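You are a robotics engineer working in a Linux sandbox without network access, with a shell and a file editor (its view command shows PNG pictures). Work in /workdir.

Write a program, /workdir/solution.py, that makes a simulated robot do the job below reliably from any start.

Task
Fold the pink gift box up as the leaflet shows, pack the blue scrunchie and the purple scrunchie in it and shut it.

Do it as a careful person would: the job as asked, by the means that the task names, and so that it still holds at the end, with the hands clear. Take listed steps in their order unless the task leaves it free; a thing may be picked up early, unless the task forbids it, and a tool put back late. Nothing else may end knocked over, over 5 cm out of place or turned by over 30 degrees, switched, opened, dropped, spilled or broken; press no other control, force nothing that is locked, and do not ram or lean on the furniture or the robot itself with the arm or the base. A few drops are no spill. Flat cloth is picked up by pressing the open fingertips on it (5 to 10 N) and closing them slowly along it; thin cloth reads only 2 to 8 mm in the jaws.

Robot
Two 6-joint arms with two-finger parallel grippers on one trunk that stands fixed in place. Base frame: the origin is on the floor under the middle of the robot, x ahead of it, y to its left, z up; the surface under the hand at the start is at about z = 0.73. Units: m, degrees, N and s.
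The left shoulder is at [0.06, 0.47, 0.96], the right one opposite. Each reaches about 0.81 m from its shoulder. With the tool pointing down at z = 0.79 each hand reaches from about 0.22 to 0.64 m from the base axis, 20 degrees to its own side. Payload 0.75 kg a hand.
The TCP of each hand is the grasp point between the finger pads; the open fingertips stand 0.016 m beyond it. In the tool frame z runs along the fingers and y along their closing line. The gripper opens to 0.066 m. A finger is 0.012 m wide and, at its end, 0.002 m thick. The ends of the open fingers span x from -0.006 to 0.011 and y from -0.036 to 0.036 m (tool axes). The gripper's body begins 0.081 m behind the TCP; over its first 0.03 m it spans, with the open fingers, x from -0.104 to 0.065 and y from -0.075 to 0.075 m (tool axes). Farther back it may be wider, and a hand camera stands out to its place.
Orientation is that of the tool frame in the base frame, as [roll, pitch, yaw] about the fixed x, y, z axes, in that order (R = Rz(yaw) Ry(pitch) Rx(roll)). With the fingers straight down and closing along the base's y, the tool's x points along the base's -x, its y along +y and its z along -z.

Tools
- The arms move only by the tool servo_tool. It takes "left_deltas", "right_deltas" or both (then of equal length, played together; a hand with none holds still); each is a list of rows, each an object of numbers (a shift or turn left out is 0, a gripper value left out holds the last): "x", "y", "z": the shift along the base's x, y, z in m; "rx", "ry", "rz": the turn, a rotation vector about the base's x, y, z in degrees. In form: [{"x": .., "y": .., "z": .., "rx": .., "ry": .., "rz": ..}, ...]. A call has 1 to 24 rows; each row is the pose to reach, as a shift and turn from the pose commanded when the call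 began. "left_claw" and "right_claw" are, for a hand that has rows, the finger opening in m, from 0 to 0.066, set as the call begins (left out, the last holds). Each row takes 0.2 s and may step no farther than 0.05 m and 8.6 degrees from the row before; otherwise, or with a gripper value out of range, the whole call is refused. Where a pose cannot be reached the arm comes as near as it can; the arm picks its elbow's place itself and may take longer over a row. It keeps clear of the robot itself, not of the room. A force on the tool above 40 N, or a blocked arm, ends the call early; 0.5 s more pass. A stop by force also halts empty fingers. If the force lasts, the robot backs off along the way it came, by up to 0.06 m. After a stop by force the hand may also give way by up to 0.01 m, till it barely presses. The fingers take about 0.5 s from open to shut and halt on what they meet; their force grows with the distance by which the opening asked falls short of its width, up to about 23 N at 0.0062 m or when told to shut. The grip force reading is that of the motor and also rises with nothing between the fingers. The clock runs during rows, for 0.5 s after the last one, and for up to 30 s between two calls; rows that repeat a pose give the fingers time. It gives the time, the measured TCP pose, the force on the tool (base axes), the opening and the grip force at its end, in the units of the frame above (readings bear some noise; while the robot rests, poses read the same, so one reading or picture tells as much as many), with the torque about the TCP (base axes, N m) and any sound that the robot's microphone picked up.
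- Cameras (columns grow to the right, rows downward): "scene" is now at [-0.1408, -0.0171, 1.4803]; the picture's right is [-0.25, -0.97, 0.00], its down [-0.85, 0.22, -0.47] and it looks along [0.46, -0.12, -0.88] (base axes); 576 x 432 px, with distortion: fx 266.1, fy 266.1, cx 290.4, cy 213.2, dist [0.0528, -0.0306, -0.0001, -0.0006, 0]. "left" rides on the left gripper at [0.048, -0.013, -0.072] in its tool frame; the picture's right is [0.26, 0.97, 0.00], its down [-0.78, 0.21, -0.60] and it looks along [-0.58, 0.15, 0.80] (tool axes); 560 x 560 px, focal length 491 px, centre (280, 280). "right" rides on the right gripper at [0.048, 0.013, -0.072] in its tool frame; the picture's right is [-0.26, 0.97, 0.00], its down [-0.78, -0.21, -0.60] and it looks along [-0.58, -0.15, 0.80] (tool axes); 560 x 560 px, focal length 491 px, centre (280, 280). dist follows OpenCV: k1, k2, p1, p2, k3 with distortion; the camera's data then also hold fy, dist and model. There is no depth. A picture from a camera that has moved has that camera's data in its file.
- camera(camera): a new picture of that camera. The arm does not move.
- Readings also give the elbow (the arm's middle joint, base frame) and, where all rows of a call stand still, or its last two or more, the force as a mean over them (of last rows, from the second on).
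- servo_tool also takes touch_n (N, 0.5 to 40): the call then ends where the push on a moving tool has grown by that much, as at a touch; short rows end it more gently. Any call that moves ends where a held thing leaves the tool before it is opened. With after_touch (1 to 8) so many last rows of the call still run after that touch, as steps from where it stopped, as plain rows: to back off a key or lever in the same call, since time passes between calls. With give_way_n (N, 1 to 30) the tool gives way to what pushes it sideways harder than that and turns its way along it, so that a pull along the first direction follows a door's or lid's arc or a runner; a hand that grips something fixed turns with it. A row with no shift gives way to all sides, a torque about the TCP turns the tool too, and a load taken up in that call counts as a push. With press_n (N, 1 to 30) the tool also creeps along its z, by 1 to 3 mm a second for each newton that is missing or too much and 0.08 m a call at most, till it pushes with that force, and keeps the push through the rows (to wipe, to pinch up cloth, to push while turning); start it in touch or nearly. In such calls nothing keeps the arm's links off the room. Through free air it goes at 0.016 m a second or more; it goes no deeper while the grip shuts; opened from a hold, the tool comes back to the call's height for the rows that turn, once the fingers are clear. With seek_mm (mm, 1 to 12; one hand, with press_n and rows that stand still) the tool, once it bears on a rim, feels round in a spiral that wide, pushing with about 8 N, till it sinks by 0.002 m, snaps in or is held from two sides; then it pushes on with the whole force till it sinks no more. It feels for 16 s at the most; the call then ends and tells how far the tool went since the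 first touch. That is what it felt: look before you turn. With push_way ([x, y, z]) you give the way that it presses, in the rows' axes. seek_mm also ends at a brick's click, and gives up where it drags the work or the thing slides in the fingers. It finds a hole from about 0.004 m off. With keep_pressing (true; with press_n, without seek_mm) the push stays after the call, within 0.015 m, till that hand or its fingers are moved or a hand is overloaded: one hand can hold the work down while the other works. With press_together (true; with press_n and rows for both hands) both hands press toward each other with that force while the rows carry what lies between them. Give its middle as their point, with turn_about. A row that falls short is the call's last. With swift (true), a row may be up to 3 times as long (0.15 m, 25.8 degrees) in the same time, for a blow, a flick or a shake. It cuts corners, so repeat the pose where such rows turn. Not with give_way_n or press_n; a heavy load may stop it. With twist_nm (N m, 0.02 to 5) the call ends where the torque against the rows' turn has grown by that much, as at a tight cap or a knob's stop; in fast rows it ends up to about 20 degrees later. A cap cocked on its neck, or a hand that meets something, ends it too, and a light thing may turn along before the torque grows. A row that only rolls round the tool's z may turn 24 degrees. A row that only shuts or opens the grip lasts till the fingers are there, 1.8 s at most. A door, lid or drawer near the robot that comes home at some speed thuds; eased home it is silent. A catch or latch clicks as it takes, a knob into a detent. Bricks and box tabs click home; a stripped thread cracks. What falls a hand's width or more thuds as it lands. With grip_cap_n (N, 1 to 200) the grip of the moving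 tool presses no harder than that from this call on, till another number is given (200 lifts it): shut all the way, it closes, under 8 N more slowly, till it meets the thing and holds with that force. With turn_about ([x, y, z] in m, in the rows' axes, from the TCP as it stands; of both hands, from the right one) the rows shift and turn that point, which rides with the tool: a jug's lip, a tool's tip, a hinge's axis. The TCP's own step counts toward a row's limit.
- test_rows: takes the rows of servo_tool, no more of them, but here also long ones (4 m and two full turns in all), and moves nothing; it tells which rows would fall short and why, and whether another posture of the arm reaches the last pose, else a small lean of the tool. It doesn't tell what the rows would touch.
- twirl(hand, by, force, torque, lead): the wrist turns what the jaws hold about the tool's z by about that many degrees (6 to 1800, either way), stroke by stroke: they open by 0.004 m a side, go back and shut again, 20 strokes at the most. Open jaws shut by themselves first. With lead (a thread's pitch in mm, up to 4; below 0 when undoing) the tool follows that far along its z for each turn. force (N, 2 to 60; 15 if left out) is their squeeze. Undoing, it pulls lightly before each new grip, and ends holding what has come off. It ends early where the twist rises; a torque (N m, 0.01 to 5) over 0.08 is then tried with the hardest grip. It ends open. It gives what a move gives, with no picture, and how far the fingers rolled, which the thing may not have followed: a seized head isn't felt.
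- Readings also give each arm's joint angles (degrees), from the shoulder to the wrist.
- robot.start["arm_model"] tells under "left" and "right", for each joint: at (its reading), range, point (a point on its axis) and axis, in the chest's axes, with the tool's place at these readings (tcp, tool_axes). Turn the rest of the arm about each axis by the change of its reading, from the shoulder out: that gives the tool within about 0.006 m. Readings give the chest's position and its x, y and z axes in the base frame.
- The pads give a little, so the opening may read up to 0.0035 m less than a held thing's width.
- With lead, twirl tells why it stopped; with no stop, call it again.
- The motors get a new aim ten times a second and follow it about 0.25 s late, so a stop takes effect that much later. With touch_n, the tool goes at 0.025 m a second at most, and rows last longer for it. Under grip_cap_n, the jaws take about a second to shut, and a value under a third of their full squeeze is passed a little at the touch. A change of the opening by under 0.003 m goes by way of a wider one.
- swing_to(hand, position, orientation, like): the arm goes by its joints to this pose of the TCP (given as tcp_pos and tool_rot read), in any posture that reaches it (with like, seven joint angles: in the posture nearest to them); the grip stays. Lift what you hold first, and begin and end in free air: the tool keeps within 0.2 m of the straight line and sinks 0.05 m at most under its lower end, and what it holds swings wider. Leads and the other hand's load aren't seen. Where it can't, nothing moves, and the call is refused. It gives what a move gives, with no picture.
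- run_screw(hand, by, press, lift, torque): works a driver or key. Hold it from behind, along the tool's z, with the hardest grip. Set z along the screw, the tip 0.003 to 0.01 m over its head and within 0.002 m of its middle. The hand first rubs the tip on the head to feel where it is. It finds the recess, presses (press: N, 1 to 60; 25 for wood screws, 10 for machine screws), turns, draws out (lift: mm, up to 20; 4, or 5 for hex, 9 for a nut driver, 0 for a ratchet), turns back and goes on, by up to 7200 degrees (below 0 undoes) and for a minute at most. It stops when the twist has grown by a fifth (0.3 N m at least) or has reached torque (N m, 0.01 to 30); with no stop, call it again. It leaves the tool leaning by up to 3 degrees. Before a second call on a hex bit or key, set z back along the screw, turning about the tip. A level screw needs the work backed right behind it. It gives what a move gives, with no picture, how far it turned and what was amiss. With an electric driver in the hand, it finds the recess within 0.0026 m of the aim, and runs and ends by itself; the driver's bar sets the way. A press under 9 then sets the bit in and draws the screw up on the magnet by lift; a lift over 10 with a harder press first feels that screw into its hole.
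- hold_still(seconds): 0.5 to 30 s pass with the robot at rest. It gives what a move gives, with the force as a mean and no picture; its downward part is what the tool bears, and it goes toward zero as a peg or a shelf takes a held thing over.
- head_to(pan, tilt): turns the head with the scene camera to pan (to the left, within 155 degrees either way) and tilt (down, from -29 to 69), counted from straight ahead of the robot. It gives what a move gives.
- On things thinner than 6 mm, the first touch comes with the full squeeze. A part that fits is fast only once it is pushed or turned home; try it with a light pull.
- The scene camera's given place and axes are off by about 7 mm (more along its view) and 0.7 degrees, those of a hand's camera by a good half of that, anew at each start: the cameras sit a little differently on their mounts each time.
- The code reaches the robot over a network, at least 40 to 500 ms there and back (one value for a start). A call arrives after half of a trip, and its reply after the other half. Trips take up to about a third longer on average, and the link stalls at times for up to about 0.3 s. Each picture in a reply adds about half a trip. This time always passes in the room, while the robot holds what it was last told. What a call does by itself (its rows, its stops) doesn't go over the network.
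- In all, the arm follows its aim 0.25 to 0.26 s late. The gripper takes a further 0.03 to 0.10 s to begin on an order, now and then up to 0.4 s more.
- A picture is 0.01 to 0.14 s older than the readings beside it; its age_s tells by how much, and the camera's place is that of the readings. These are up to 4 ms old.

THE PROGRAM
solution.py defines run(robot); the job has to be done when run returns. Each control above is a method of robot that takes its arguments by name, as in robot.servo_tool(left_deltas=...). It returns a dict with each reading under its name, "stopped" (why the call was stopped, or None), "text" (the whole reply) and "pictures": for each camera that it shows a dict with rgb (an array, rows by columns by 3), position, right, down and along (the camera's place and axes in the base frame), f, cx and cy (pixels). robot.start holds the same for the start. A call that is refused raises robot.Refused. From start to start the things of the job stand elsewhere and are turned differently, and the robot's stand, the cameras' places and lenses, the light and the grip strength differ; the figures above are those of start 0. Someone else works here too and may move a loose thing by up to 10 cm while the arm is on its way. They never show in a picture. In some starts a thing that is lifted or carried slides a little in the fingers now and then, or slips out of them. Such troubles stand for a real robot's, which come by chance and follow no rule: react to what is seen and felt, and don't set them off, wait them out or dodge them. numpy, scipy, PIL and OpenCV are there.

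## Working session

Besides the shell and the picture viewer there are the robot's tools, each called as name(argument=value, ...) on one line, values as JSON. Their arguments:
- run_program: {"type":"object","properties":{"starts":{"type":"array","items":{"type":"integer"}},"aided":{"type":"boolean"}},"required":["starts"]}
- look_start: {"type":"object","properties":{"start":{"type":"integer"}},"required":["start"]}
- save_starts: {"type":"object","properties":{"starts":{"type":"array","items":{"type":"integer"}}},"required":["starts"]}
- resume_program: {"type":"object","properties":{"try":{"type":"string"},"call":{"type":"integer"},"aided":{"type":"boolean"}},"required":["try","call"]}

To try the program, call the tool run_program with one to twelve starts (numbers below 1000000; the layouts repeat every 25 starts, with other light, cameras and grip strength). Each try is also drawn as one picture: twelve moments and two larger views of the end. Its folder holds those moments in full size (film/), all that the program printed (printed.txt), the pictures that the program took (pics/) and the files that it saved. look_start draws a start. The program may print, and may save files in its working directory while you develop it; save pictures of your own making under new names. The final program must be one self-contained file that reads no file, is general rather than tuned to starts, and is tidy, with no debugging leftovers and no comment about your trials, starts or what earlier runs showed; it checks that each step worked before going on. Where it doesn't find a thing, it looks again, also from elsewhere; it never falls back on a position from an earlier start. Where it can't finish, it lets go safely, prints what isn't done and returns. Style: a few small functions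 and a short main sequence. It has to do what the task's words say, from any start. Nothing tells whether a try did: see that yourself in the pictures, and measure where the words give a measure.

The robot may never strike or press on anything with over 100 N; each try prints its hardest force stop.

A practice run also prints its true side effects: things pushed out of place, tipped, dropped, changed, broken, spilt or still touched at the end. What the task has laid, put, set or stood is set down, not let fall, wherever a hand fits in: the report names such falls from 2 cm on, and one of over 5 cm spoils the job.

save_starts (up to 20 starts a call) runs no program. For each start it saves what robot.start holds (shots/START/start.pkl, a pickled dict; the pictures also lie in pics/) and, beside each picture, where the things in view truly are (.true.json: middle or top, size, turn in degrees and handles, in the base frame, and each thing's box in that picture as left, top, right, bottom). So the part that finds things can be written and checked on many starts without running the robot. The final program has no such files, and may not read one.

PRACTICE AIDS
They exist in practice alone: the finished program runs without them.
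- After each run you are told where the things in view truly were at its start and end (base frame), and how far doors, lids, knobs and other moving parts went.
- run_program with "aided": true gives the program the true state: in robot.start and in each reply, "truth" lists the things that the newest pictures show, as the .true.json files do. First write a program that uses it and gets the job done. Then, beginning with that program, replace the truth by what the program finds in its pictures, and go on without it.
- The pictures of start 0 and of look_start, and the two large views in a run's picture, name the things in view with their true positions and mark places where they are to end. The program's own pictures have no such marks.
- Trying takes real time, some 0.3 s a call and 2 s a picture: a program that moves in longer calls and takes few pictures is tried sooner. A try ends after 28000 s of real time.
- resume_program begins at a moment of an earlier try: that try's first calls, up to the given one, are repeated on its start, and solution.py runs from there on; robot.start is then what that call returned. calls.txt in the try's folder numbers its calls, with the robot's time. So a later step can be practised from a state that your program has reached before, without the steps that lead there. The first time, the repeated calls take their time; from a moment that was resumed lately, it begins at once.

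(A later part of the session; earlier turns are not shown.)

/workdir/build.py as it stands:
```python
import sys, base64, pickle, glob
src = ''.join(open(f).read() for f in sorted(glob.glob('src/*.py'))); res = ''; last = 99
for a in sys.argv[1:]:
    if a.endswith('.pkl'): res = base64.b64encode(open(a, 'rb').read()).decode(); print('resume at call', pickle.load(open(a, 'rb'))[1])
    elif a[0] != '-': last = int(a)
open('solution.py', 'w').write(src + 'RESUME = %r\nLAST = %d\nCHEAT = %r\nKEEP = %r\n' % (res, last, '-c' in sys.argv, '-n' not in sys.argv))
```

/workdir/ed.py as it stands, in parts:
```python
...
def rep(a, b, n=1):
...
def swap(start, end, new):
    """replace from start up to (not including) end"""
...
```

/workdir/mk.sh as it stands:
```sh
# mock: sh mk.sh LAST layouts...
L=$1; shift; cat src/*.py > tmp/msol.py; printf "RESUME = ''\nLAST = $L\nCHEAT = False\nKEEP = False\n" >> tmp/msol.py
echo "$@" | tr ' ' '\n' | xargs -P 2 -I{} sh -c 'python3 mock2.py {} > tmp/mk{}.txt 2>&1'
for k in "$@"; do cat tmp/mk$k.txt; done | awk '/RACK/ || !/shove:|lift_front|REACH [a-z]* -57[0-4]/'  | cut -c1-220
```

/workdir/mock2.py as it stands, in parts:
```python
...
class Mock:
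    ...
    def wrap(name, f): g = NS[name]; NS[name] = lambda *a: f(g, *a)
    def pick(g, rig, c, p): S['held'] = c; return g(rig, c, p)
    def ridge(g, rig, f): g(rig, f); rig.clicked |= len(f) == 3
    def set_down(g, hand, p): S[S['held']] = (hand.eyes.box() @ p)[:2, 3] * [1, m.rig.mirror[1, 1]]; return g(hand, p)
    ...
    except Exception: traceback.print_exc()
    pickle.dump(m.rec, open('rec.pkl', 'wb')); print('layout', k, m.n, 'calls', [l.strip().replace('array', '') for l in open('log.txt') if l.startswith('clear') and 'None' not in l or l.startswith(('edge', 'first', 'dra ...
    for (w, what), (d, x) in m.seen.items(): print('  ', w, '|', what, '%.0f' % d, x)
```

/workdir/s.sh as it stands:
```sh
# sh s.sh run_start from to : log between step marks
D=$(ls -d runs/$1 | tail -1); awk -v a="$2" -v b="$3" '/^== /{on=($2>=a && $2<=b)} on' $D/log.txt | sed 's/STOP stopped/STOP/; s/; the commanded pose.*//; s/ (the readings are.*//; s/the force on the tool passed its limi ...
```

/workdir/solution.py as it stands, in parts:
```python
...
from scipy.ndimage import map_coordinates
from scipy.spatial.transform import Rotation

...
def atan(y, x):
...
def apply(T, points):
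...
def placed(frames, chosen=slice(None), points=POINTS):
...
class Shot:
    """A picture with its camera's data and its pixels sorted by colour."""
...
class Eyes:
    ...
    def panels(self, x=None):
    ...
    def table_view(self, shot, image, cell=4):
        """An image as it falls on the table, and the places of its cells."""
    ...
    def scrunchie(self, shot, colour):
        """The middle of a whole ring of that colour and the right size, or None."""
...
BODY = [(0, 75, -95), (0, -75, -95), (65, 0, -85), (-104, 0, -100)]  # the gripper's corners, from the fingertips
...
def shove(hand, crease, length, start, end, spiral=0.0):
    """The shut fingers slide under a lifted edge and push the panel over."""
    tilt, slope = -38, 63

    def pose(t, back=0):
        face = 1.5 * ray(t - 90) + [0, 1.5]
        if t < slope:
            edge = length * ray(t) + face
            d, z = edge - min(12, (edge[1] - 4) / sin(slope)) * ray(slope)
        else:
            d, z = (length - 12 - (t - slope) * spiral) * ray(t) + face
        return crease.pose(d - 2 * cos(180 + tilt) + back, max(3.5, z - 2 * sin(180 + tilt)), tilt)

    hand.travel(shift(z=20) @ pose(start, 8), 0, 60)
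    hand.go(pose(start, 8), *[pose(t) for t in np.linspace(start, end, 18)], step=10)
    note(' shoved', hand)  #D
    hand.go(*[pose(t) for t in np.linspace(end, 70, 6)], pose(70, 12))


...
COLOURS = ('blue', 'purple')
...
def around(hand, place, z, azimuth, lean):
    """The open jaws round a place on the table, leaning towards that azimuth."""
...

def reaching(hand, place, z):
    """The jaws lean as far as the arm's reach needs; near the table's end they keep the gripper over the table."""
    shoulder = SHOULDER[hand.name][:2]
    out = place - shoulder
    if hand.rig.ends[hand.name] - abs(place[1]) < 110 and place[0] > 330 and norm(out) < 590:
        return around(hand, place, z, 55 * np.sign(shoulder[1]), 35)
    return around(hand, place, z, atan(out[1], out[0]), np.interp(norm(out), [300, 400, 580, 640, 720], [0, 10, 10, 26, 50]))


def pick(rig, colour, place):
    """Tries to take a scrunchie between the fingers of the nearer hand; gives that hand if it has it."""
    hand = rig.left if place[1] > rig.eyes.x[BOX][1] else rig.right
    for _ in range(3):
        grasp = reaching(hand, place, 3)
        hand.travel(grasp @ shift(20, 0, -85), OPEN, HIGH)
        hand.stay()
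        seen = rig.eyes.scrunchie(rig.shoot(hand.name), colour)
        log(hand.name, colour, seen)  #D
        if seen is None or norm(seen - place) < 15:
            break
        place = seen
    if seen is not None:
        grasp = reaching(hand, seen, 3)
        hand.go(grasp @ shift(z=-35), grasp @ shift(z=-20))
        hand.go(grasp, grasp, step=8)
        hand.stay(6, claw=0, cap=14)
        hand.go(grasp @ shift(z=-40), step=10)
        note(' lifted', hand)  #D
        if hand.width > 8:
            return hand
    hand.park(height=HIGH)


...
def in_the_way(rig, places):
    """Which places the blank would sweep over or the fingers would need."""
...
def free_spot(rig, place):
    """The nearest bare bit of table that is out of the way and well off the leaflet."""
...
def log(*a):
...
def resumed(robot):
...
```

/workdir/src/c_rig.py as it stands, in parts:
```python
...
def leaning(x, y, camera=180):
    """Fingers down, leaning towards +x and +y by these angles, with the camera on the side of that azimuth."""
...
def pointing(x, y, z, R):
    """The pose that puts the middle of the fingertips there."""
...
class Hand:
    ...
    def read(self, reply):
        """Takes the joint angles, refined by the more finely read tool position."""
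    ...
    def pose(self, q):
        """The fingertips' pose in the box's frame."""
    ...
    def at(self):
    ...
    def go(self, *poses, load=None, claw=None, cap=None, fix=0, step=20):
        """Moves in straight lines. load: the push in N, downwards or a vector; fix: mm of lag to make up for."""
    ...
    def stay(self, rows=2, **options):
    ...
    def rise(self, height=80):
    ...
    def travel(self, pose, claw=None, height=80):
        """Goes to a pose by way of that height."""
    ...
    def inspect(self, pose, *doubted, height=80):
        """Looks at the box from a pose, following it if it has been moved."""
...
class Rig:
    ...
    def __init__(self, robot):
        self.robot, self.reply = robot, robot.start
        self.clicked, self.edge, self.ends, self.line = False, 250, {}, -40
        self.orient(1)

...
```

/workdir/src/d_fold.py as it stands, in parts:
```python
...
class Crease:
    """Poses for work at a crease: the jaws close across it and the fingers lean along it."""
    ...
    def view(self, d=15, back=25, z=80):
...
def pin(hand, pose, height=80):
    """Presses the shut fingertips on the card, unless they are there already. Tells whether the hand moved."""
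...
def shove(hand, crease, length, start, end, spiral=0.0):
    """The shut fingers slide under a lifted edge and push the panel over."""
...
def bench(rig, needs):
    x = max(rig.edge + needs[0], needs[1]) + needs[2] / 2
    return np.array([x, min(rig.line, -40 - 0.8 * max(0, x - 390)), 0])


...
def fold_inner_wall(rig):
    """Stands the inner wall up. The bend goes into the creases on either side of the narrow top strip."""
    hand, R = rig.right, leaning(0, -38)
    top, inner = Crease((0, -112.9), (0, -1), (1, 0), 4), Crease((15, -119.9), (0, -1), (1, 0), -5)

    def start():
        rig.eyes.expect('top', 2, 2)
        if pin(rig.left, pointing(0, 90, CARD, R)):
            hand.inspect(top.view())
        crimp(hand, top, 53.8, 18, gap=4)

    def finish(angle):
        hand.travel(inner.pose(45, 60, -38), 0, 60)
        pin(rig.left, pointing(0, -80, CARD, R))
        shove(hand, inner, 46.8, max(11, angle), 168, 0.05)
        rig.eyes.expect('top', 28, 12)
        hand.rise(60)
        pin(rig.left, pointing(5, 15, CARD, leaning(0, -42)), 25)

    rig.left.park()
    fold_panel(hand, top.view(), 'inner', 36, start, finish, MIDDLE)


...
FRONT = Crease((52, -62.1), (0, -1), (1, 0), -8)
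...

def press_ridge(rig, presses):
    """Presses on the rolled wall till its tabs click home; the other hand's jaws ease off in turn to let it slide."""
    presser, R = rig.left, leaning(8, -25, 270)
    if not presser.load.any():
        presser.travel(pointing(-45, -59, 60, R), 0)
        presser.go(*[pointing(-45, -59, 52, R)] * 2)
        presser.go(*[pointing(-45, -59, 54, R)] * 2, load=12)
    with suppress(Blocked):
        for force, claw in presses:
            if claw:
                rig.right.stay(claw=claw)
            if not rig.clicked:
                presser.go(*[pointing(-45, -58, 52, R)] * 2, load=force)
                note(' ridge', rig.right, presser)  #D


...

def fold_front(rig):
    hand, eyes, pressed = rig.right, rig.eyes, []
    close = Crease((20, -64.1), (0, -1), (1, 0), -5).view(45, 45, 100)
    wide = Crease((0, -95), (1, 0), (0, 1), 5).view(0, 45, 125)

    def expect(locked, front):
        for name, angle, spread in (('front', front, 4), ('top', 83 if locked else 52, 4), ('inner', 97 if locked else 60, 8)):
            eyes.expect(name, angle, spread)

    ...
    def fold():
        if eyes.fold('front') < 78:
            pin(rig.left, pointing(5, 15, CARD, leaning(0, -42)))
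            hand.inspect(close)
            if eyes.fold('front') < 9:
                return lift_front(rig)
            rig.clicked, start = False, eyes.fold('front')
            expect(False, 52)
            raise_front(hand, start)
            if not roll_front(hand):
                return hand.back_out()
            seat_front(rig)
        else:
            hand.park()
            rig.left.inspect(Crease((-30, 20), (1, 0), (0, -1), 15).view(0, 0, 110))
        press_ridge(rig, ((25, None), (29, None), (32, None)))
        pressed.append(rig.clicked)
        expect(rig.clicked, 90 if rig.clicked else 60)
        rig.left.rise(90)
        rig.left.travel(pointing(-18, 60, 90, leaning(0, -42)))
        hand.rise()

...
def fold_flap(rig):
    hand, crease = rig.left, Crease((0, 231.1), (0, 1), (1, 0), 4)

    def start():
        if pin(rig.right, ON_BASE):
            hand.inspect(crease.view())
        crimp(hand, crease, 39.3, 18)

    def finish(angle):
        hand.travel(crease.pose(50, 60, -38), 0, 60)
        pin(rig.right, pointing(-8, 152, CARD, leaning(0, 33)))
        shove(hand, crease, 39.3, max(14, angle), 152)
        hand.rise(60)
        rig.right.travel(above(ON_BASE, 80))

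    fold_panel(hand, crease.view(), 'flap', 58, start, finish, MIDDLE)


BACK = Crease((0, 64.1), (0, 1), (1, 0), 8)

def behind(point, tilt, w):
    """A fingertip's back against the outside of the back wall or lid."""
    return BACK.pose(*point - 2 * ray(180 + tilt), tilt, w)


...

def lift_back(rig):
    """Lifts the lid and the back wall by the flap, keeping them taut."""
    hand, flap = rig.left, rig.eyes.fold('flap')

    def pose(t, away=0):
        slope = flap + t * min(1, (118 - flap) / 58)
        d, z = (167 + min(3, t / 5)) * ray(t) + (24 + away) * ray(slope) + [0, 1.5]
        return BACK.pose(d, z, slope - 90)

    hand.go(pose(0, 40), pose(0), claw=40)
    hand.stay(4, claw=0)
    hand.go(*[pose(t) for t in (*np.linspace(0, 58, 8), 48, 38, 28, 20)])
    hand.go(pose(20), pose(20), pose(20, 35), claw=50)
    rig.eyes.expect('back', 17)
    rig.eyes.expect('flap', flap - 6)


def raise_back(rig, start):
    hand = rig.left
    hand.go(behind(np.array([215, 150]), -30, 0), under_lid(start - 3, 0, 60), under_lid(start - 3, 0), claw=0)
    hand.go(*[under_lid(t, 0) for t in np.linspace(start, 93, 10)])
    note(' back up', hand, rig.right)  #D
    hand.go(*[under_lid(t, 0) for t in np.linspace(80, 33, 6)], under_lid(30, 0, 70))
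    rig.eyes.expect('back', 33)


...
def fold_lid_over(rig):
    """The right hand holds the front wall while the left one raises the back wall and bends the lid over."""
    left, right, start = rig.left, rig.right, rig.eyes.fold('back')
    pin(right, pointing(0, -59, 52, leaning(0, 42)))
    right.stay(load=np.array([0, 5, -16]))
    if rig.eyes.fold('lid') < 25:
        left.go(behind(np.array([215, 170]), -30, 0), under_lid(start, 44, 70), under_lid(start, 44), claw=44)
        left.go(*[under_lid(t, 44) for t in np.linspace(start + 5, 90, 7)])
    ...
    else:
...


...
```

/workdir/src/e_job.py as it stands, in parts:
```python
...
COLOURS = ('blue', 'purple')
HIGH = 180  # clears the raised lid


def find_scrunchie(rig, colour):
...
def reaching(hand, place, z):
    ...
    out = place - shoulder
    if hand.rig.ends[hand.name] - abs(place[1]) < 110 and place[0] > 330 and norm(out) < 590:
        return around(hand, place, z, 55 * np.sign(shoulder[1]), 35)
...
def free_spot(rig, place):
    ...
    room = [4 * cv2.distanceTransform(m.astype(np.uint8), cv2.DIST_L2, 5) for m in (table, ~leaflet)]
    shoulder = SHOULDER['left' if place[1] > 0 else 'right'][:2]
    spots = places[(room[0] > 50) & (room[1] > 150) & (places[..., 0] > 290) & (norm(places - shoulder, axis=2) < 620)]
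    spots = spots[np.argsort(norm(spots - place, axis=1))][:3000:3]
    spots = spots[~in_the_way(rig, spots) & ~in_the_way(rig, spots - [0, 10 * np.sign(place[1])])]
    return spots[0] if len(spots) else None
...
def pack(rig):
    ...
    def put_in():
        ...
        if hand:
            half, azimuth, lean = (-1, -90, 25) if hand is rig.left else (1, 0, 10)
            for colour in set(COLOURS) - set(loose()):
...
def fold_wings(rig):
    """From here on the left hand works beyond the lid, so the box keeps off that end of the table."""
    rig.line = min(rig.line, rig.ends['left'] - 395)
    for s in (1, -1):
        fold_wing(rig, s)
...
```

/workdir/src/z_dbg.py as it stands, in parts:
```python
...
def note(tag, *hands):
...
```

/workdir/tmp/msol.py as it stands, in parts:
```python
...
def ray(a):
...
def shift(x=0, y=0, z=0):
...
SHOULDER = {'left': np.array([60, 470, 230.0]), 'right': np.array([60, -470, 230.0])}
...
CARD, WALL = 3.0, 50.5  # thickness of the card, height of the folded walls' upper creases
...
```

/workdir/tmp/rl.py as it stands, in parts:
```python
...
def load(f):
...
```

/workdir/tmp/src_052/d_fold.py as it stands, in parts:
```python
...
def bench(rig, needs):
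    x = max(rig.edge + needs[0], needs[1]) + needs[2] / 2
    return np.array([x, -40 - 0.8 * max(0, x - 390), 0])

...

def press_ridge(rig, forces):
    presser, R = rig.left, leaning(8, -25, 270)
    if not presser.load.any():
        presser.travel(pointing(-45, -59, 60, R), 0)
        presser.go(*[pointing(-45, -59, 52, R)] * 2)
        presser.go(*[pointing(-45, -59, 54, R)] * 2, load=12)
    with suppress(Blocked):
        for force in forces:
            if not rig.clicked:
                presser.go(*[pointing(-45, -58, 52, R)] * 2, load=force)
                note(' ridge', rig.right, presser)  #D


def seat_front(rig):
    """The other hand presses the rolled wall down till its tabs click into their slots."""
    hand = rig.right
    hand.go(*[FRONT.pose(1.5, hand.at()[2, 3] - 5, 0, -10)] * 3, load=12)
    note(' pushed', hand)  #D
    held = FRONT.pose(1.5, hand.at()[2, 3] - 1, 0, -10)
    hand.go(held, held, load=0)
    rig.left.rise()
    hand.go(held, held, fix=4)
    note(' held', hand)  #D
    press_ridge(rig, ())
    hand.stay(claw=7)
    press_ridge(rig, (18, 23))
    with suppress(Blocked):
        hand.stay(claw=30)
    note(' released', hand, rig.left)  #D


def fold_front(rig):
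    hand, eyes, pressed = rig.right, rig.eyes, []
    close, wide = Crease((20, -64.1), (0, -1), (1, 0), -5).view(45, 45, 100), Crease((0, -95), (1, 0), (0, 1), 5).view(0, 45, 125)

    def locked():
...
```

```bash
cd /workdir; cat > tmp/e1.py <<'E'
from ed import *
rep("self.clicked, self.edge, self.ends, self.line = False, 250, {}, -40", "self.clicked, self.edge, self.ends = False, 250, {}")
rep("return np.array([x, min(rig.line, -40 - 0.8 * max(0, x - 390)), 0])", "return np.array([x, -40 - 0.8 * max(0, x - 390), 0])")
rep("""    \"\"\"From here on the left hand works beyond the lid, so the box keeps off that end of the table.\"\"\"
    rig.line = min(rig.line, rig.ends['left'] - 395)
""", "")
rep("(-1, -90, 25) if", "(-1, -90, 20) if")
rep("""    if hand.rig.ends[hand.name] - abs(place[1]) < 110 and place[0] > 330 and norm(out) < 590:""",
    """    if hand.rig.ends[hand.name] - abs(place[1]) < END_ROOM and place[0] > 330 and norm(out) < 590:""")
rep("HIGH = 180  # clears the raised lid\n", "HIGH = 180  # clears the raised lid\nEND_ROOM = 105  # with this much table beside it, the gripper keeps clear of what stands past the table's end\n")
rep("""    shoulder = SHOULDER['left' if place[1] > 0 else 'right'][:2]
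    spots = places[(room[0] > 50) & (room[1] > 150) & (places[..., 0] > 290) & (norm(places - shoulder, axis=2) < 620)]
    spots = spots[np.argsort(norm(spots - place, axis=1))][:3000:3]
""", """    name = 'left' if place[1] > 0 else 'right'
    spots = places[(room[0] > 50) & (room[1] > 125) & (places[..., 0] > 290) & (norm(places - SHOULDER[name][:2], axis=2) < 620)]
    cramped = rig.ends[name] - np.abs(spots[:, 1]) < END_ROOM + 12
    spots = spots[np.argsort(norm(spots - place, axis=1) + 300 * cramped)][::3]
""")
rep("Crease((15, -119.9), (0, -1), (1, 0), -5)", "Crease((0, -119.9), (0, -1), (1, 0), -5)")
swap("def press_ridge(", "def fold_front(", '''def press_ridge(rig, forces):
    presser, R = rig.left, leaning(8, -25, 270)
    if not presser.load.any():
        presser.travel(pointing(-45, -59, 60, R), 0)
        presser.go(*[pointing(-45, -59, 52, R)] * 2)
        presser.go(*[pointing(-45, -59, 54, R)] * 2, load=12)
    with suppress(Blocked):
        for force in forces:
            if not rig.clicked:
                presser.go(*[pointing(-45, -58, 52, R)] * 2, load=force)
                note(' ridge', rig.right, presser)  #D


def seat_front(rig):
    """The right hand holds the two walls together while the left one presses them down till the tabs click home.

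    If they miss their slots, the pressing has at least creased the top strip for the next go.
    """
    hand = rig.right
    for _ in range(3):
        rig.left.rise()
        hand.go(*[FRONT.pose(1.5, min(hand.at()[2, 3], 20), 0, -10)] * 4, claw=0, fix=4)
        note(' held', hand)  #D
        press_ridge(rig, ())
        hand.stay(claw=7)
        press_ridge(rig, (19, 24))
        with suppress(Blocked):
            hand.stay(claw=30)
        note(' released', hand, rig.left)  #D
        press_ridge(rig, (25, 29))
        if rig.clicked:
            return


''')
rep("""            rig.left.inspect(Crease((-30, 20), (1, 0), (0, -1), 15).view(0, 0, 110))
        press_ridge(rig, ((25, None), (29, None), (32, None)))
""", """            rig.left.inspect(Crease((-30, 20), (1, 0), (0, -1), 15).view(0, 0, 110))
            press_ridge(rig, (24, 28, 32))
""")
rep("""    hand, crease = rig.left, Crease((0, 231.1), (0, 1), (1, 0), 4)
""", """    hand, crease, inward = rig.left, Crease((0, 231.1), (0, 1), (1, 0), 4), Crease((-25, 231.1), (0, 1), (1, 0), 7)
""")
rep("""        hand.travel(crease.pose(50, 60, -38), 0, 60)
        pin(rig.right, pointing(-8, 152, CARD, leaning(0, 33)))
        shove(hand, crease, 39.3""", """        hand.travel(inward.pose(42, 60, -38), 0, 60)
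        pin(rig.right, pointing(-18, 152, CARD, leaning(0, 33)))
        shove(hand, inward, 39.3""")
swap("def behind(", "def lift_back(", '''def behind(point, tilt, w, x=0):
    """A fingertip's back against the outside of the back wall or lid."""
    return shift(x=x) @ BACK.pose(*point - 2 * ray(180 + tilt), tilt, w)


def under_lid(t, w, back=0):
    """A fingertip under the lid while it and the back wall lean at angle t."""
    point = ((114 if w else 132) + t / 12) * ray(t) + 1.5 * ray(t - 90) + [back, 1.5]
    return behind(point, np.interp(t, [25, 47, 90], [-52, -46, -40]), w, -0.7 * back)


''')
rep("behind(np.array([215, 150]), -30, 0)", "behind(np.array([215, 150]), -30, 0, -40)")
rep("behind(np.array([215, 170]), -30, 0)", "behind(np.array([215, 170]), -30, 0, -40)")
s=open('mock2.py').read().replace("rig.clicked |= len(f) == 3","rig.clicked |= 29 in f"); open('mock2.py','w').write(s)
E
PYTHONPATH=. python3 tmp/e1.py; python3 build.py runs/052_start30/mark5.pkl 5; python3 -c "import solution"; (sh mk.sh 10 19 21 12 20 > tmp/mkout.txt 2>&1 &) ; sh s.sh 052_start44 7 8
```

```text
resume at call 301
== 7 the flap call 528
531 look r [156 23 0] j[2 -0 -0] [401 -47 -0] err[-1 2 1] nbe:87/95 
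drag right -1 9
534  pinch r[0 0 1] w1.9 F2 
539 look r [155 22 0] j[-1 0 0] [381 -40 -0] err[-1 2 -0] nbe:87/95 
541 look l [58 0 0] j[1 -0 0] [381 -40 -0] err[-1 2 -0] flap:-1/0 nbe:87/95 
545 pin r[3 -1 1] w0.0 F11 
547 look l [59 0 0] j[-0 -1 -0] [381 -39 -0] err[-2 2 -0] nbe:87/95 
  felt 0.5 bias 2.3
  felt 0.4 bias 1.7
556  shut l[0 1 0] w52.3 F12 
560  crimp 33 l[0 5 -1] w46.2 F18 flap=45
565 look l [58 0 0] j[-0 1 -0] [380 -40 -0] err[-2 3 -0] flap:18/19 nbe:87/95 flap=19
571 pin r[-3 -0 1] w0.0 F12 
574  shoved l[1 -1 0] w0.0 F5 flap=15
581 look l [55 3 0] j[3 -1 -0] [378 -39 -0] err[-4 4 -0] flap:27/15 nbe:87/95 
586 pin r[-2 1 1] w0.0 F11 
589  shoved l[2 0 -1] w0.0 F4 
596 look l [53 4 0] j[1 1 -0] [375 -40 -0] err[-6 5 -0] flap:30/15 nbe:87/95 
601 pin r[-1 -2 1] w0.0 F11 
604  shoved l[5 4 1] w0.0 F8 flap=128
611 look l [44 0 2] j[-3 4 0] [374 -44 -1] err[-4 4 1] flap:67/66 nbe:87/95 flap=66
== 8 the back wall call 611
614 look l [63 0 0] j[-0 0 0] [374 -45 -1] err[-4 3 1] back:-1/-0 nbe:87/95 
618 pin r[0 -0 1] w0.0 F12 
620 look l [63 0 0] j[-1 0 -0] [375 -45 -1] err[-3 3 1] nbe:87/95 
628 look l [58 0 0] j[1 1 0] [375 -46 -1] err[-2 1 0] back:16/17 nbe:87/95 flap=61 back=17
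630  back up l[1 1 1] w0.0 F2 r[-1 -1 1] w0.0 F14 lid=10 back=84
634 look l [56 1 0] j[0 2 -0] [375 -48 -1] err[-1 0 0] back:34/35 nbe:87/95 lid=1 back=35
```

resume_program(try="052_start30", call=301, aided=true)

```text
start 30: the program ran to its end; ended at 658 s after 63 calls; force stops 0; side effects: none; picture: runs/054_start30/film.png
truly, at the start (base frame, m): pink gift box middle [0.462, -0.011, 0.731], turned 9.0 degrees; blue scrunchie middle [0.499, 0.383, 0.739], turned -45.0 degrees; pink gift box inside top [0.462, -0.009, 0.733], turned 9.0 degrees; purple scrunchie middle [0.554, -0.27, 0.739], turned -59.0 degrees; pink gift box left lid wing middle [0.337, 0.148, 0.731], turned to 0.0 degrees (shut 90.0, open 0.0); pink gift box left back ear middle [0.34, 0.06, 0.731], turned to 0.0 degrees (shut 90.0, open 0.0); pink gift box lid middle [0.437, 0.16, 0.731], turned to -0.0 degrees (shut 90.0, open 0.0); pink gift box lid flap middle [0.425, 0.238, 0.731], turned to 0.0 degrees (shut 90.0, open 0.0); pink gift box left front ear middle [0.366, -0.116, 0.731], turned to -0.0 degrees (shut 90.0, open 0.0); pink gift box back wall middle [0.449, 0.077, 0.731], turned to -0.0 degrees (shut 90.0, open 0.0); pink gift box left side middle [0.352, -0.027, 0.731], turned to -0.0 degrees (shut 90.0, open 0.0); pink gift box wall top middle [0.48, -0.126, 0.731], turned to -0.0 degrees (shut 90.0, open 0.0); pink gift box inner wall middle [0.484, -0.153, 0.731], turned to -0.0 degrees (shut 90.0, open 0.0); pink gift box front wall middle [0.476, -0.098, 0.731], turned to -0.0 degrees (shut 90.0, open 0.0); pink gift box right lid wing middle [0.535, 0.177, 0.731], turned to 0.0 degrees (shut 90.0, open 0.0); pink gift box right back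 ear middle [0.559, 0.093, 0.731], turned to 0.0 degrees (shut 90.0, open 0.0)
truly, at the end (base frame, m): pink gift box middle [0.381, -0.036, 0.732], turned 2.0 degrees; blue scrunchie middle [0.499, 0.383, 0.739], turned -45.0 degrees; pink gift box inside top [0.381, -0.034, 0.733], turned 2.0 degrees; purple scrunchie middle [0.576, -0.294, 0.739], turned -62.0 degrees; pink gift box lid flap middle [0.373, 0.216, 0.732], turned to 0.1 degrees (shut 90.0, open 0.0); pink gift box left lid wing middle [0.275, 0.136, 0.732], turned to 0.1 degrees (shut 90.0, open 0.0); blue shorts middle [0.451, 0.621, 0.748], its own corners (two of the hem, then the upper outer ends) [[0.463, 0.738, 0.76], [0.452, 0.59, 0.731], [0.44, 0.664, 0.732], [0.503, 0.692, 0.766]], the middle of its top edge [0.497, 0.714, 0.732], 30% lying open; pink gift box lid middle [0.375, 0.137, 0.731], turned to 0.0 degrees (shut 90.0, open 0.0); pink gift box wall top middle [0.383, -0.097, 0.781], turned to 79.6 degrees (shut 90.0, open 0.0); pink gift box front wall middle [0.383, -0.1, 0.756], turned to 89.5 degrees (shut 90.0, open 0.0); pink gift box inner wall middle [0.383, -0.093, 0.758], turned to 99.4 degrees (shut 90.0, open 0.0); pink gift box right lid wing middle [0.475, 0.143, 0.732], turned to 0.2 degrees (shut 90.0, open 0.0); pink gift box right front ear middle [0.441, -0.095, 0.757], turned to 89.6 degrees (shut 90.0, open 0.0); pink gift box left side middle [0.294, -0.038, 0.756], turned to 88.9 degrees (shut 90.0, open 0.0); pink gift box back wall middle [0.378, 0.053, 0.732], turned to -0.0 degrees (shut 90.0, open 0.0); pink gift box left back ear middle [0.32, 0.021, 0.757], turned to 94.7 degrees (shut 90.0, open 0.0)
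truly, parts that move: pink gift box left lid wing turns from 90 (shut) to 0 (open) degrees: 0 at the start, 0 to 0.1 on the way, 0.1 at the end; pink gift box left back ear turns from 90 (shut) to 0 (open) degrees: 0 at the start, 0 to 95 on the way, 94.7 at the end; pink gift box lid turns from 90 (shut) to 0 (open) degrees: -0 at the start, -0.2 to -0 on the way, 0 at the end; pink gift box lid flap turns from 90 (shut) to 0 (open) degrees: 0 at the start, 0 to 0.1 on the way, 0.1 at the end; pink gift box left front ear turns from 90 (shut) to 0 (open) degrees: -0 at the start, -0 to 92.7 on the way, 89.6 at the end; pink gift box back wall turns from 90 (shut) to 0 (open) degrees: -0 at the start, -0.6 to 0.2 on the way, -0 at the end; pink gift box left side turns from 90 (shut) to 0 (open) degrees: -0 at the start, -0 to 89.5 on the way, 88.9 at the end; pink gift box wall top turns from 90 (shut) to 0 (open) degrees: -0 at the start, -0 to 80 on the way, 79.6 at the end
```

```bash
cd /workdir; sh s.sh 054_start30 5 5 | tail -n +6; sleep 100; grep "layout\|RACK\|raised\|Error\|leaflet\|pack\|clear\|inner\|REACH\|flap" tmp/mkout.txt
```

```text
320  raised r[1 2 4] w66.0 F4 ffe=90 front=90
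321  down r[0 -0 1] w56.1 F2 ffe=93 front=86
322  down r[2 1 0] w47.3 F2 
323  down r[-1 -0 -1] w43.6 F4 inner=80
324  down r[-1 2 2] w38.7 F4 inner=90 front=90
325  down r[0 0 1] w32.1 F5 inner=114 ffe=90 top=12 front=86
326  down r[-1 2 2] w27.5 F5 inner=128 nfe=90 front=89
327  down r[-0 1 1] w21.1 F6 inner=132 top=24
328  down r[-1 2 2] w17.6 F8 top=33
329  down r[-1 1 0] w9.2 F7 inner=125 top=53
331  held r[1 0 0] w7.9 F-2 inner=121 top=58
338  ridge r[2 1 4] w8.8 F-8 l[-2 -1 2] w0.0 F21 
339  ridge r[2 1 4] w8.8 F-7 l[-2 -1 2] w0.0 F26 inner=113 top=67
340  released r[2 2 4] w29.7 F-3 l[-2 0 0] w0.0 F24 inner=110
341  ridge r[2 2 5] w29.7 F-3 l[-2 1 0] w0.0 F23 
342  ridge r[2 2 5] w29.7 F-3 l[-2 0 0] w0.0 F30 
344  held r[-1 1 -1] w7.9 F0 inner=121 top=59
350  ridge r[-1 0 1] w8.6 F-2 l[-2 -1 1] w0.0 F21 inner=117 top=62
351  ridge r[-1 1 1] w8.8 F-3 l[-2 -1 0] w0.0 F24 inner=109 top=71
352  released r[0 1 2] w29.7 F-4 l[-2 1 -2] w0.0 F23 inner=99 top=80 CLICK
359 look r [139 1 0] j[-1 -1 0] [384 -31 2] err[3 5 -0] front:93/90 nbe:86/95 fbe=93
layout 19 565 calls ["edge 240.0 {'left': np.int64(324), 'right': np.int64(640)}", "clear purple {'place': ([393., 177.]), 'spot': ([528, 256])}", 'first 1 -1 [64, 91, 2, 309]', 'drag right 1 9', 'drag right -1 9', 'drag
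   clear_table/1 | RACK 30 block clear_away:1513>shift_aside:1511>set_down:1465
   fold_flap/7 | RACK 1 block finish:1250>shove:912>travel:658
   fold_back/8 | RACK 10 block fold:1308>raise_back:1293
   pack/9 | box right cube 1  put_in:1533>pick:1455
   pack/9 | box right rail 2  put_in:1533>pick:1443>travel:658
   pack/9 | RACK 28 block put_in:1533>pick:1454
   shut_lid/10 | RACK 9 block close:1400>fold_lid_over:1331
   shut_lid/10 | box right rail 1  close:1401>tuck_flap:1353
   shut_lid/10 | box right block 6  close:1401>tuck_flap:1353
layout 21 571 calls ["edge 248.0 {'left': np.int64(636), 'right': np.int64(336)}", "clear purple {'place': ([ 334., -208.]), 'spot': ([ 528, -252])}", 'first -1 1 [21, 9, 102, 192]', 'drag right -1 9', 'drag right -1 9',
   clear_table/1 | RACK 29 block clear_away:1513>shift_aside:1511>set_down:1465
   fold_side/2 | REACH left -576  start:1021>crimp:868
   fold_inner_wall/4 | RACK 7 block finish:1083>shove:912>travel:658
   fold_front/5 | RACK 18 rail fold:1197>raise_front:1117
   pack/9 | RACK 28 block put_in:1533>pick:1453
   shut_lid/10 | box left rail 1  close:1401>tuck_flap:1353
   shut_lid/10 | box left block 6  close:1401>tuck_flap:1353
layout 12 576 calls ["edge 232.0 {'left': np.int64(352), 'right': np.int64(496)}", "clear purple {'place': ([368., 211.]), 'spot': ([372, 296])}", 'first -1 -1 [6, 44, 16, 143]', 'drag right -1 9', 'drag right -1 9', 'dr
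   fold_flap/7 | RACK 16 block finish:1250>shove:912>travel:658
   fold_back/8 | RACK 16 block fold:1308>raise_back:1293
   pack/9 | box right rail 1  put_in:1533>pick:1452
   pack/9 | box right cube 3  put_in:1533>pick:1452
   shut_lid/10 | RACK 22 block close:1400>fold_lid_over:1331
   shut_lid/10 | box right rail 1  close:1401>tuck_flap:1353
   shut_lid/10 | box right block 6  close:1401>tuck_flap:1353
layout 20 564 calls ["edge 232.0 {'left': np.int64(344), 'right': np.int64(596)}", "clear purple {'place': ([333., 274.]), 'spot': ([552, 220])}", 'first 1 -1 [9, 49, 2, 253]', 'drag right 1 9', 'drag right -1 9', 'drag 
   fold_flap/7 | RACK 8 block finish:1250>shove:912>travel:658
   fold_back/8 | RACK 20 block fold:1308>raise_back:1290
   shut_lid/10 | RACK 27 block close:1400>fold_lid_over:1331
   shut_lid/10 | box right rail 1  close:1401>tuck_flap:1353
   shut_lid/10 | box right block 6  close:1401>tuck_flap:1353
```

```bash
cd /workdir; cat > tmp/e1.py <<'E'
from ed import *
swap("def reaching(", "def pick(", '''def reaching(hand, place, z):
    """The plainest grasp that is in reach and keeps the gripper over the table and clear of the box."""
    box, card = hand.eyes.box(), KDTree(placed(hand.eyes.panels()))
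    out = place - SHOULDER[hand.name][:2]

    def cost(turn, lean):
        grasp = around(hand, place, z, atan(out[1], out[0]) + turn, lean)
        body = np.vstack([apply(box @ grasp @ shift(z=-back), BODY) for back in (0, 40, 85)])
        overhang = np.abs(body[:, 1]).max() + 25 - hand.rig.ends[hand.name]
        strain = hand.strain(grasp) + hand.strain(grasp @ LOOK)
        return 5 * strain + max(0, overhang) + 2 * max(0, 55 - card.query(body)[0].min()) + abs(lean - 10) / 3 + abs(turn) / 10

    turn, lean = min(((turn, lean) for turn in range(-90, 91, 15) for lean in range(0, 51, 10)), key=lambda way: cost(*way))
    log('  reaching', hand.name, place, turn, lean, round(cost(turn, lean)))  #D
    return around(hand, place, z, atan(out[1], out[0]) + turn, lean)


''')
rep("grasp @ shift(20, 0, -85)", "grasp @ LOOK")
rep("END_ROOM = 105  # with this much table beside it, the gripper keeps clear of what stands past the table's end\n", "LOOK = shift(20, 0, -85)  # from a grasp to the pose that shows its place\n")
rep("< END_ROOM + 12", "< 115")
rep("from scipy.spatial.transform", "from scipy.spatial import KDTree\nfrom scipy.spatial.transform")
rep("Crease((-25, 231.1)", "Crease((-35, 231.1)"); rep("pointing(-18, 152,", "pointing(-24, 152,")
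rep("shift(z=20) @ pose(start, 8), 0, 60)", "shift(z=20) @ pose(start, 11), 0, 60)"); rep("hand.go(pose(start, 8), *[", "hand.go(pose(start, 11), *[")
s=open('mock2.py').read().replace("l.startswith(('edge', 'first', 'drag'))","l.startswith(('  reach'))").replace("l.strip().replace('array', '')","l.strip().replace('array', '').replace('reaching','')").replace("l.startswith('clear') and 'None' not in l or ",""); open('mock2.py','w').write(s)
E
PYTHONPATH=. python3 tmp/e1.py; python3 build.py runs/052_start26/mark5.pkl 5; cat > tmp/fs.py <<'E'
import sys,json,pickle,glob,os; sys.path.insert(0,'.')
import numpy as np
src=open('solution.py').read(); os.chdir('tmp'); exec(src)
for run in sys.argv[1:]:
    d='../runs/'+run; k,n,S=pickle.load(open(d+'/mark1.pkl','rb'))
    class R: start=None
    RESUME=base64.b64encode(open(d+'/mark1.pkl','rb').read()); rig,_=resumed(R)
    fs=sorted(glob.glob(d+'/pics/*scene.json')); f=fs[2]
    j=json.load(open(f)); j['rgb']=cv2.imread(f[:-4]+'png')[...,::-1]; shot=Shot('scene',j,rig.mirror,None,rig.white['scene']); rig.shoot=lambda n:shot
    bare, places = rig.eyes.table_view(shot, shot.table | shot.pink)
    across = places[0, bare[int(rig.edge / 4) + 4:][:20].mean(0) > 0.4, 1]
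    rig.ends = {'left': max(300, across.max(initial=0)), 'right': max(300, -across.min(initial=0))}
    print(run, rig.ends)
    for c in COLOURS:
        p=rig.eyes.scrunchie(shot,c)
        if p is not None and in_the_way(rig,[p])[0]: print('  ',c,p,free_spot(rig,p))
E
python3 tmp/fs.py 052_start44 052_start37 052_start46 052_start39 052_start26 052_start30 052_start35 052_start41 051_start4; (sh mk.sh 10 19 21 12 6 8 17 18 23 1 2 > tmp/mkout.txt 2>&1 &)
```

```text
resume at call 275
052_start44 {'left': np.int64(332), 'right': np.int64(640)}
   purple [392.3 175.6] [556 216]
052_start37 {'left': np.int64(348), 'right': np.int64(492)}
   purple [367.9 211.5] [540 232]
052_start46 {'left': np.int64(636), 'right': np.int64(320)}
   purple [ 333.9 -205.2] [ 572 -204]
052_start39 {'left': np.int64(444), 'right': np.int64(640)}
   blue [ 443.5 -239. ] [ 448 -284]
052_start26 {'left': np.int64(636), 'right': np.int64(388)}
   purple [ 288.1 -210.4] [ 512 -268]
052_start30 {'left': np.int64(636), 'right': np.int64(344)}
   purple [ 557.3 -263.7] [ 580 -288]
052_start35 {'left': np.int64(452), 'right': np.int64(396)}
   blue [401.4 248. ] [416 296]
   purple [ 373.3 -263.4] [ 316 -280]
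052_start41 {'left': np.int64(448), 'right': np.int64(396)}
   purple [ 316.7 -240.1] [ 320 -280]Traceback (most recent call last):
  File "/workdir/tmp/fs.py", line 11, in <module>
    across = places[0, bare[int(rig.edge / 4) + 4:][:20].mean(0) > 0.4, 1]
                                ^^^^^^^^
AttributeError: 'Rig' object has no attribute 'edge'
```

resume_program(try="052_start26", call=275, aided=true)

```text
start 26: the program ran to its end; ended at 787 s after 119 calls; force stops 1, the hardest at 40 N; side effects: none; picture: runs/055_start26/film.png
truly, at the start (base frame, m): pink gift box middle [0.421, 0.004, 0.731], turned 46.0 degrees; blue scrunchie middle [0.608, 0.21, 0.739], turned -83.0 degrees; pink gift box inside top [0.42, 0.005, 0.733], turned 46.0 degrees; purple scrunchie middle [0.291, -0.216, 0.739], turned 47.0 degrees; pink gift box left front ear middle [0.408, -0.138, 0.731], turned to -0.0 degrees (shut 90.0, open 0.0); pink gift box left side middle [0.344, -0.076, 0.731], turned to -0.0 degrees (shut 90.0, open 0.0); pink gift box front wall middle [0.485, -0.058, 0.731], turned to -0.0 degrees (shut 90.0, open 0.0); pink gift box wall top middle [0.505, -0.078, 0.731], turned to -0.0 degrees (shut 90.0, open 0.0); pink gift box inner wall middle [0.524, -0.097, 0.731], turned to -0.0 degrees (shut 90.0, open 0.0); pink gift box left back ear middle [0.281, -0.014, 0.731], turned to 0.0 degrees (shut 90.0, open 0.0); pink gift box lid middle [0.298, 0.124, 0.731], turned to -0.0 degrees (shut 90.0, open 0.0); pink gift box right lid wing middle [0.366, 0.198, 0.731], turned to 0.0 degrees (shut 90.0, open 0.0); pink gift box lid flap middle [0.242, 0.179, 0.731], turned to -0.0 degrees (shut 90.0, open 0.0); pink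 gift box back wall middle [0.358, 0.066, 0.731], turned to -0.0 degrees (shut 90.0, open 0.0); pink gift box right back ear middle [0.436, 0.145, 0.731], turned to 0.0 degrees (shut 90.0, open 0.0); pink gift box left lid wing middle [0.226, 0.055, 0.731], turned to 0.0 degrees (shut 90.0, open 0.0)
truly, at the end (base frame, m): pink gift box middle [0.392, -0.032, 0.732], turned 3.0 degrees; blue scrunchie middle [0.608, 0.21, 0.739], turned -83.0 degrees; pink gift box inside top [0.392, -0.031, 0.733], turned 3.0 degrees; purple scrunchie middle [0.295, -0.282, 0.739], turned 38.0 degrees; blue shorts middle [0.351, 0.571, 0.748], its own corners (two of the hem, then the upper outer ends) [[0.363, 0.688, 0.76], [0.351, 0.54, 0.731], [0.34, 0.614, 0.732], [0.403, 0.642, 0.766]], the middle of its top edge [0.397, 0.664, 0.732], 30% lying open; pink gift box lid flap middle [0.378, 0.218, 0.732], turned to 0.0 degrees (shut 90.0, open 0.0); pink gift box left lid wing middle [0.282, 0.137, 0.732], turned to 0.4 degrees (shut 90.0, open 0.0); pink gift box lid middle [0.382, 0.14, 0.732], turned to -0.0 degrees (shut 90.0, open 0.0); pink gift box wall top middle [0.395, -0.093, 0.781], turned to 86.5 degrees (shut 90.0, open 0.0); pink gift box front wall middle [0.395, -0.097, 0.756], turned to 89.4 degrees (shut 90.0, open 0.0); pink gift box inner wall middle [0.395, -0.089, 0.757], turned to 92.6 degrees (shut 90.0, open 0.0); pink gift box right lid wing middle [0.482, 0.148, 0.732], turned to 0.2 degrees (shut 90.0, open 0.0); pink gift box right front ear middle [0.453, -0.09, 0.756], turned to 89.6 degrees (shut 90.0, open 0.0); pink gift box left side middle [0.305, -0.037, 0.756], turned to 89.1 degrees (shut 90.0, open 0.0); folded blue shorts middle [0.599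, 0.573, 0.753], turned -89.0 degrees; folded blue shorts middle [0.588, 0.562, 0.737], turned -91.0 degrees
truly, parts that move: pink gift box left front ear turns from 90 (shut) to 0 (open) degrees: -0 at the start, -74.8 to 172 on the way, 89.6 at the end; pink gift box left side turns from 90 (shut) to 0 (open) degrees: -0 at the start, -0 to 160.6 on the way, 89.1 at the end; pink gift box front wall turns from 90 (shut) to 0 (open) degrees: -0 at the start, -0.1 to 90.7 on the way, 89.4 at the end; pink gift box wall top turns from 90 (shut) to 0 (open) degrees: -0 at the start, -0 to 133.5 on the way, 86.5 at the end; pink gift box inner wall turns from 90 (shut) to 0 (open) degrees: -0 at the start, -0.1 to 107.6 on the way, 92.6 at the end; pink gift box left back ear turns from 90 (shut) to 0 (open) degrees: 0 at the start, -77 to 172 on the way, 96 at the end; pink gift box lid turns from 90 (shut) to 0 (open) degrees: -0 at the start, -0.2 to 0.4 on the way, -0 at the end; pink gift box right lid wing turns from 90 (shut) to 0 (open) degrees: 0 at the start, 0 to 0.2 on the way, 0.2 at the end
```

```bash
cd /workdir; sh s.sh 055_start26 5 5 | tail -n +5 | cut -c1-100; grep -v "tuck_flap" tmp/mkout.txt | grep "layout\|RACK\|raised\|Error\|leaflet\|pack\|clear\|inner\|REACH\|flap" | cut -c1-200
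```

```text
289 look r [67 1 0] j[0 -0 -0] [383 -37 3] err[-4 2 -0] top:36/70 inner:42/6 nbe:87/96 
294  raised r[2 2 5] w66.0 F7 front=91
295  down r[-1 0 -1] w56.2 F2 nfe=96
296  down r[-2 1 -1] w47.4 F3 
297  down r[1 0 0] w43.6 F5 front=87
298  down r[1 2 2] w38.8 F5 top=81 front=91
299  down r[2 1 6] w33.0 F8 inner=15 top=90
300 STOP in row 3 (right): left
304  down r[3 3 8] w27.4 F7 fbe=96 inner=33 ffe=92 nfe=92 top=98
305  down r[-0 2 1] w22.4 F5 inner=58
306  down r[-0 5 5] w21.0 F10 
307  down r[-0 7 6] w20.6 F8 
308  eased r[-1 5 0] w19.8 F-9 inner=63
309  eased r[-1 5 -1] w19.6 F-9 top=96
310  eased r[-1 5 -1] w19.4 F-10 
311  eased r[-1 5 -1] w19.2 F-9 inner=66
312  eased r[-2 5 -1] w19.2 F-10 
318 look r [102 1 1] j[-5 -0 -0] [386 -36 3] err[-2 1 -1] front:52/52 top:51/70 inner:57/38 nbe:87/9
320 look r [45 0 0] j[1 -1 0] [386 -36 3] err[-2 1 -1] top:52/70 inner:58/38 nbe:87/96 
325  raised r[2 0 -0] w66.0 F3 front=89
326  down r[-3 -1 -3] w56.2 F2 front=86
327  down r[-1 1 1] w47.4 F3 
328  down r[1 -0 2] w43.6 F4 
329  down r[0 0 1] w38.8 F4 
330  down r[1 0 2] w33.2 F5 top=82 front=89
331  down r[0 0 0] w26.4 F5 inner=48 top=96
332 STOP in row 3 (right): left
333 STOP (right): left
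339  down r[-0 0 -0] w22.4 F3 inner=60
340  down r[-0 2 4] w20.0 F6 inner=64
341  down r[-0 5 5] w19.8 F7 
342  eased r[-1 5 -1] w19.6 F-9 inner=67 top=94
343  eased r[-1 4 -1] w19.2 F-9 inner=70 top=91
344  eased r[-1 4 -1] w18.4 F-8 inner=74
345  eased r[-1 4 -1] w18.0 F-9 top=87
346  eased r[-1 3 -1] w17.6 F-9 inner=78
347 STOP in row 2 (left): force at 40 N
353 look r [95 0 0] j[-2 0 -0] [387 -36 3] err[-1 0 -1] front:53/52 top:52/70 inner:61/44 nbe:87/96 
355 look r [44 0 0] j[2 -1 1] [387 -35 3] err[-1 1 -1] top:52/70 inner:61/44 nbe:87/96 
360  raised r[3 0 -0] w65.8 F4 front=88
361  down r[-1 1 -0] w56.0 F4 
362  down r[-1 -1 -0] w47.2 F4 
363  down r[0 0 1] w43.6 F4 
364  down r[2 0 1] w39.6 F4 
365  down r[0 -0 2] w33.2 F4 top=78
366  down r[0 1 -0] w26.8 F5 inner=57 top=90
367  down r[-2 0 -1] w22.4 F6 inner=64 top=95
368  down r[-2 3 3] w20.4 F6 inner=68
369  down r[-2 5 3] w19.8 F7 top=92
370  eased r[-2 5 -0] w18.4 F-7 inner=77 top=86
371  eased r[-2 4 -1] w17.8 F-9 inner=81
372  eased r[-2 3 -1] w17.0 F-10 inner=85 top=82
373  eased r[-1 0 -1] w8.4 F-9 inner=108 top=73
375  held r[1 2 1] w8.4 F-3 fbe=93
382  released r[2 3 5] w29.8 F-3 l[-1 0 -0] w0.0 F11 inner=94 top=85 CLICK
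389 look r [182 1 2] j[-4 -3 -1] [390 -32 3] err[-2 0 -0] front:95/89 nbe:87/96 
layout 19 564 calls [' left [393. 177.] 0 10 0', ' left [393. 177.] 0 10 0', ' left [516 260] 60 30 13', ' right [ 531. -397.] 0 10 0', ' right [ 531. -397.] 0 10 0', ' left [517.8 261.3] 60 10 26', '
   clear_table/1 | RACK 17 rail clear_away:1522>shift_aside:1520>set_down:1474
   fold_flap/7 | RACK 6 block finish:1249>travel:651
   fold_back/8 | RACK 10 block fold:1309>raise_back:1294
   pack/9 | RACK 0 block put_in:1542>pick:1462
   shut_lid/10 | RACK 9 block close:1401>fold_lid_over:1332
layout 21 571 calls [' right [ 334. -208.] 0 10 0', ' right [ 334. -208.] 0 10 0', ' right [ 528 -252] 15 0 5', ' left [544. 462.] 0 10 0', ' left [544. 462.] 0 10 0', ' right [ 529.9 -250.4] 15 0 5',
   clear_table/1 | RACK 1 rail clear_away:1522>shift_aside:1520>set_down:1474
   fold_side/2 | REACH left -576  start:1022>crimp:869
   fold_inner_wall/4 | RACK 4 block finish:1084>shove:913>travel:659
   fold_front/5 | RACK 18 rail fold:1198>raise_front:1118
   pack/9 | RACK 1 finger put_in:1542>pick:1461
layout 12 575 calls [' left [368. 211.] 0 10 0', ' left [368. 211.] 0 10 0', ' left [360 296] 75 30 14', ' right [ 441. -359.] 0 10 0', ' right [ 441. -359.] 0 10 0', ' left [361.5 297.5] -15 0 27', '
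   fold_flap/7 | RACK 13 block finish:1251>shove:913>travel:659
   fold_back/8 | RACK 16 block fold:1309>raise_back:1294
   pack/9 | RACK 4 rail put_in:1542>pick:1461
   shut_lid/10 | RACK 22 block close:1401>fold_lid_over:1332
layout 6 553 calls [' left [428. 401.] 0 10 0', ' left [428. 401.] 0 10 0', ' right [ 545. -280.] 30 0 8', ' right [ 545. -280.] 30 0 8']
   pack/9 | RACK 13 finger put_in:1542>pick:1452>travel:659
   pack/9 | leaflet right 12  put_in:1542>pick:1463
layout 8 541 calls [' left [604. 128.] -45 40 14', ' left [604. 128.] -45 40 14', ' right [ 496. -373.] -45 10 4', ' right [ 496. -373.] -45 10 4']
   pack/9 | RACK 29 block put_in:1542>pick:1464
layout 17 575 calls [' right [ 441. -270.] 0 10 0', ' right [ 441. -270.] 0 10 0', ' right [ 404 -284] 0 10 0', ' right [ 406.2 -282.8] 0 10 0', ' right [ 406.2 -282.8] 0 10 0', ' left [648. 208.] 0 3
   pack/9 | RACK 30 rail put_in:1542>pick:1452>travel:659
layout 18 552 calls [' left [326. 331.] 0 0 3', ' left [326. 331.] 0 0 3', ' right [ 563. -293.] 0 10 0', ' right [ 563. -293.] 0 10 0']
   pack/9 | leaflet right 9  put_in:1542>pick:1462
layout 23 553 calls [' left [674. 277.] 0 30 7', ' left [674. 277.] 0 30 7', ' right [ 360. -304.] 0 0 5', ' right [ 360. -304.] 0 0 5']
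   fold_side/2 | REACH left -587  start:1022>crimp:874
layout 1 572 calls [' right [ 291. -216.] -15 10 2', ' right [ 291. -216.] -15 10 2', ' right [ 292 -276] 0 0 3', ' left [608. 210.] 0 20 3', ' left [608. 210.] 0 20 3', ' right [ 293.9 -274.4] 0 0 3'
   fold_side/2 | REACH right -575  carry:974>drag:966>pinch:921>travel:651
layout 2 551 calls [' left [644. 208.] 0 20 3', ' left [644. 208.] 0 20 3', ' right [ 590. -320.] 0 10 0', ' right [ 590. -320.] 0 10 0']
   fold_side/2 | REACH right -581  start:1022>crimp:869
   pack/9 | REACH left -575  put_in:1548>set_down:1472>travel:645>rise:641
```

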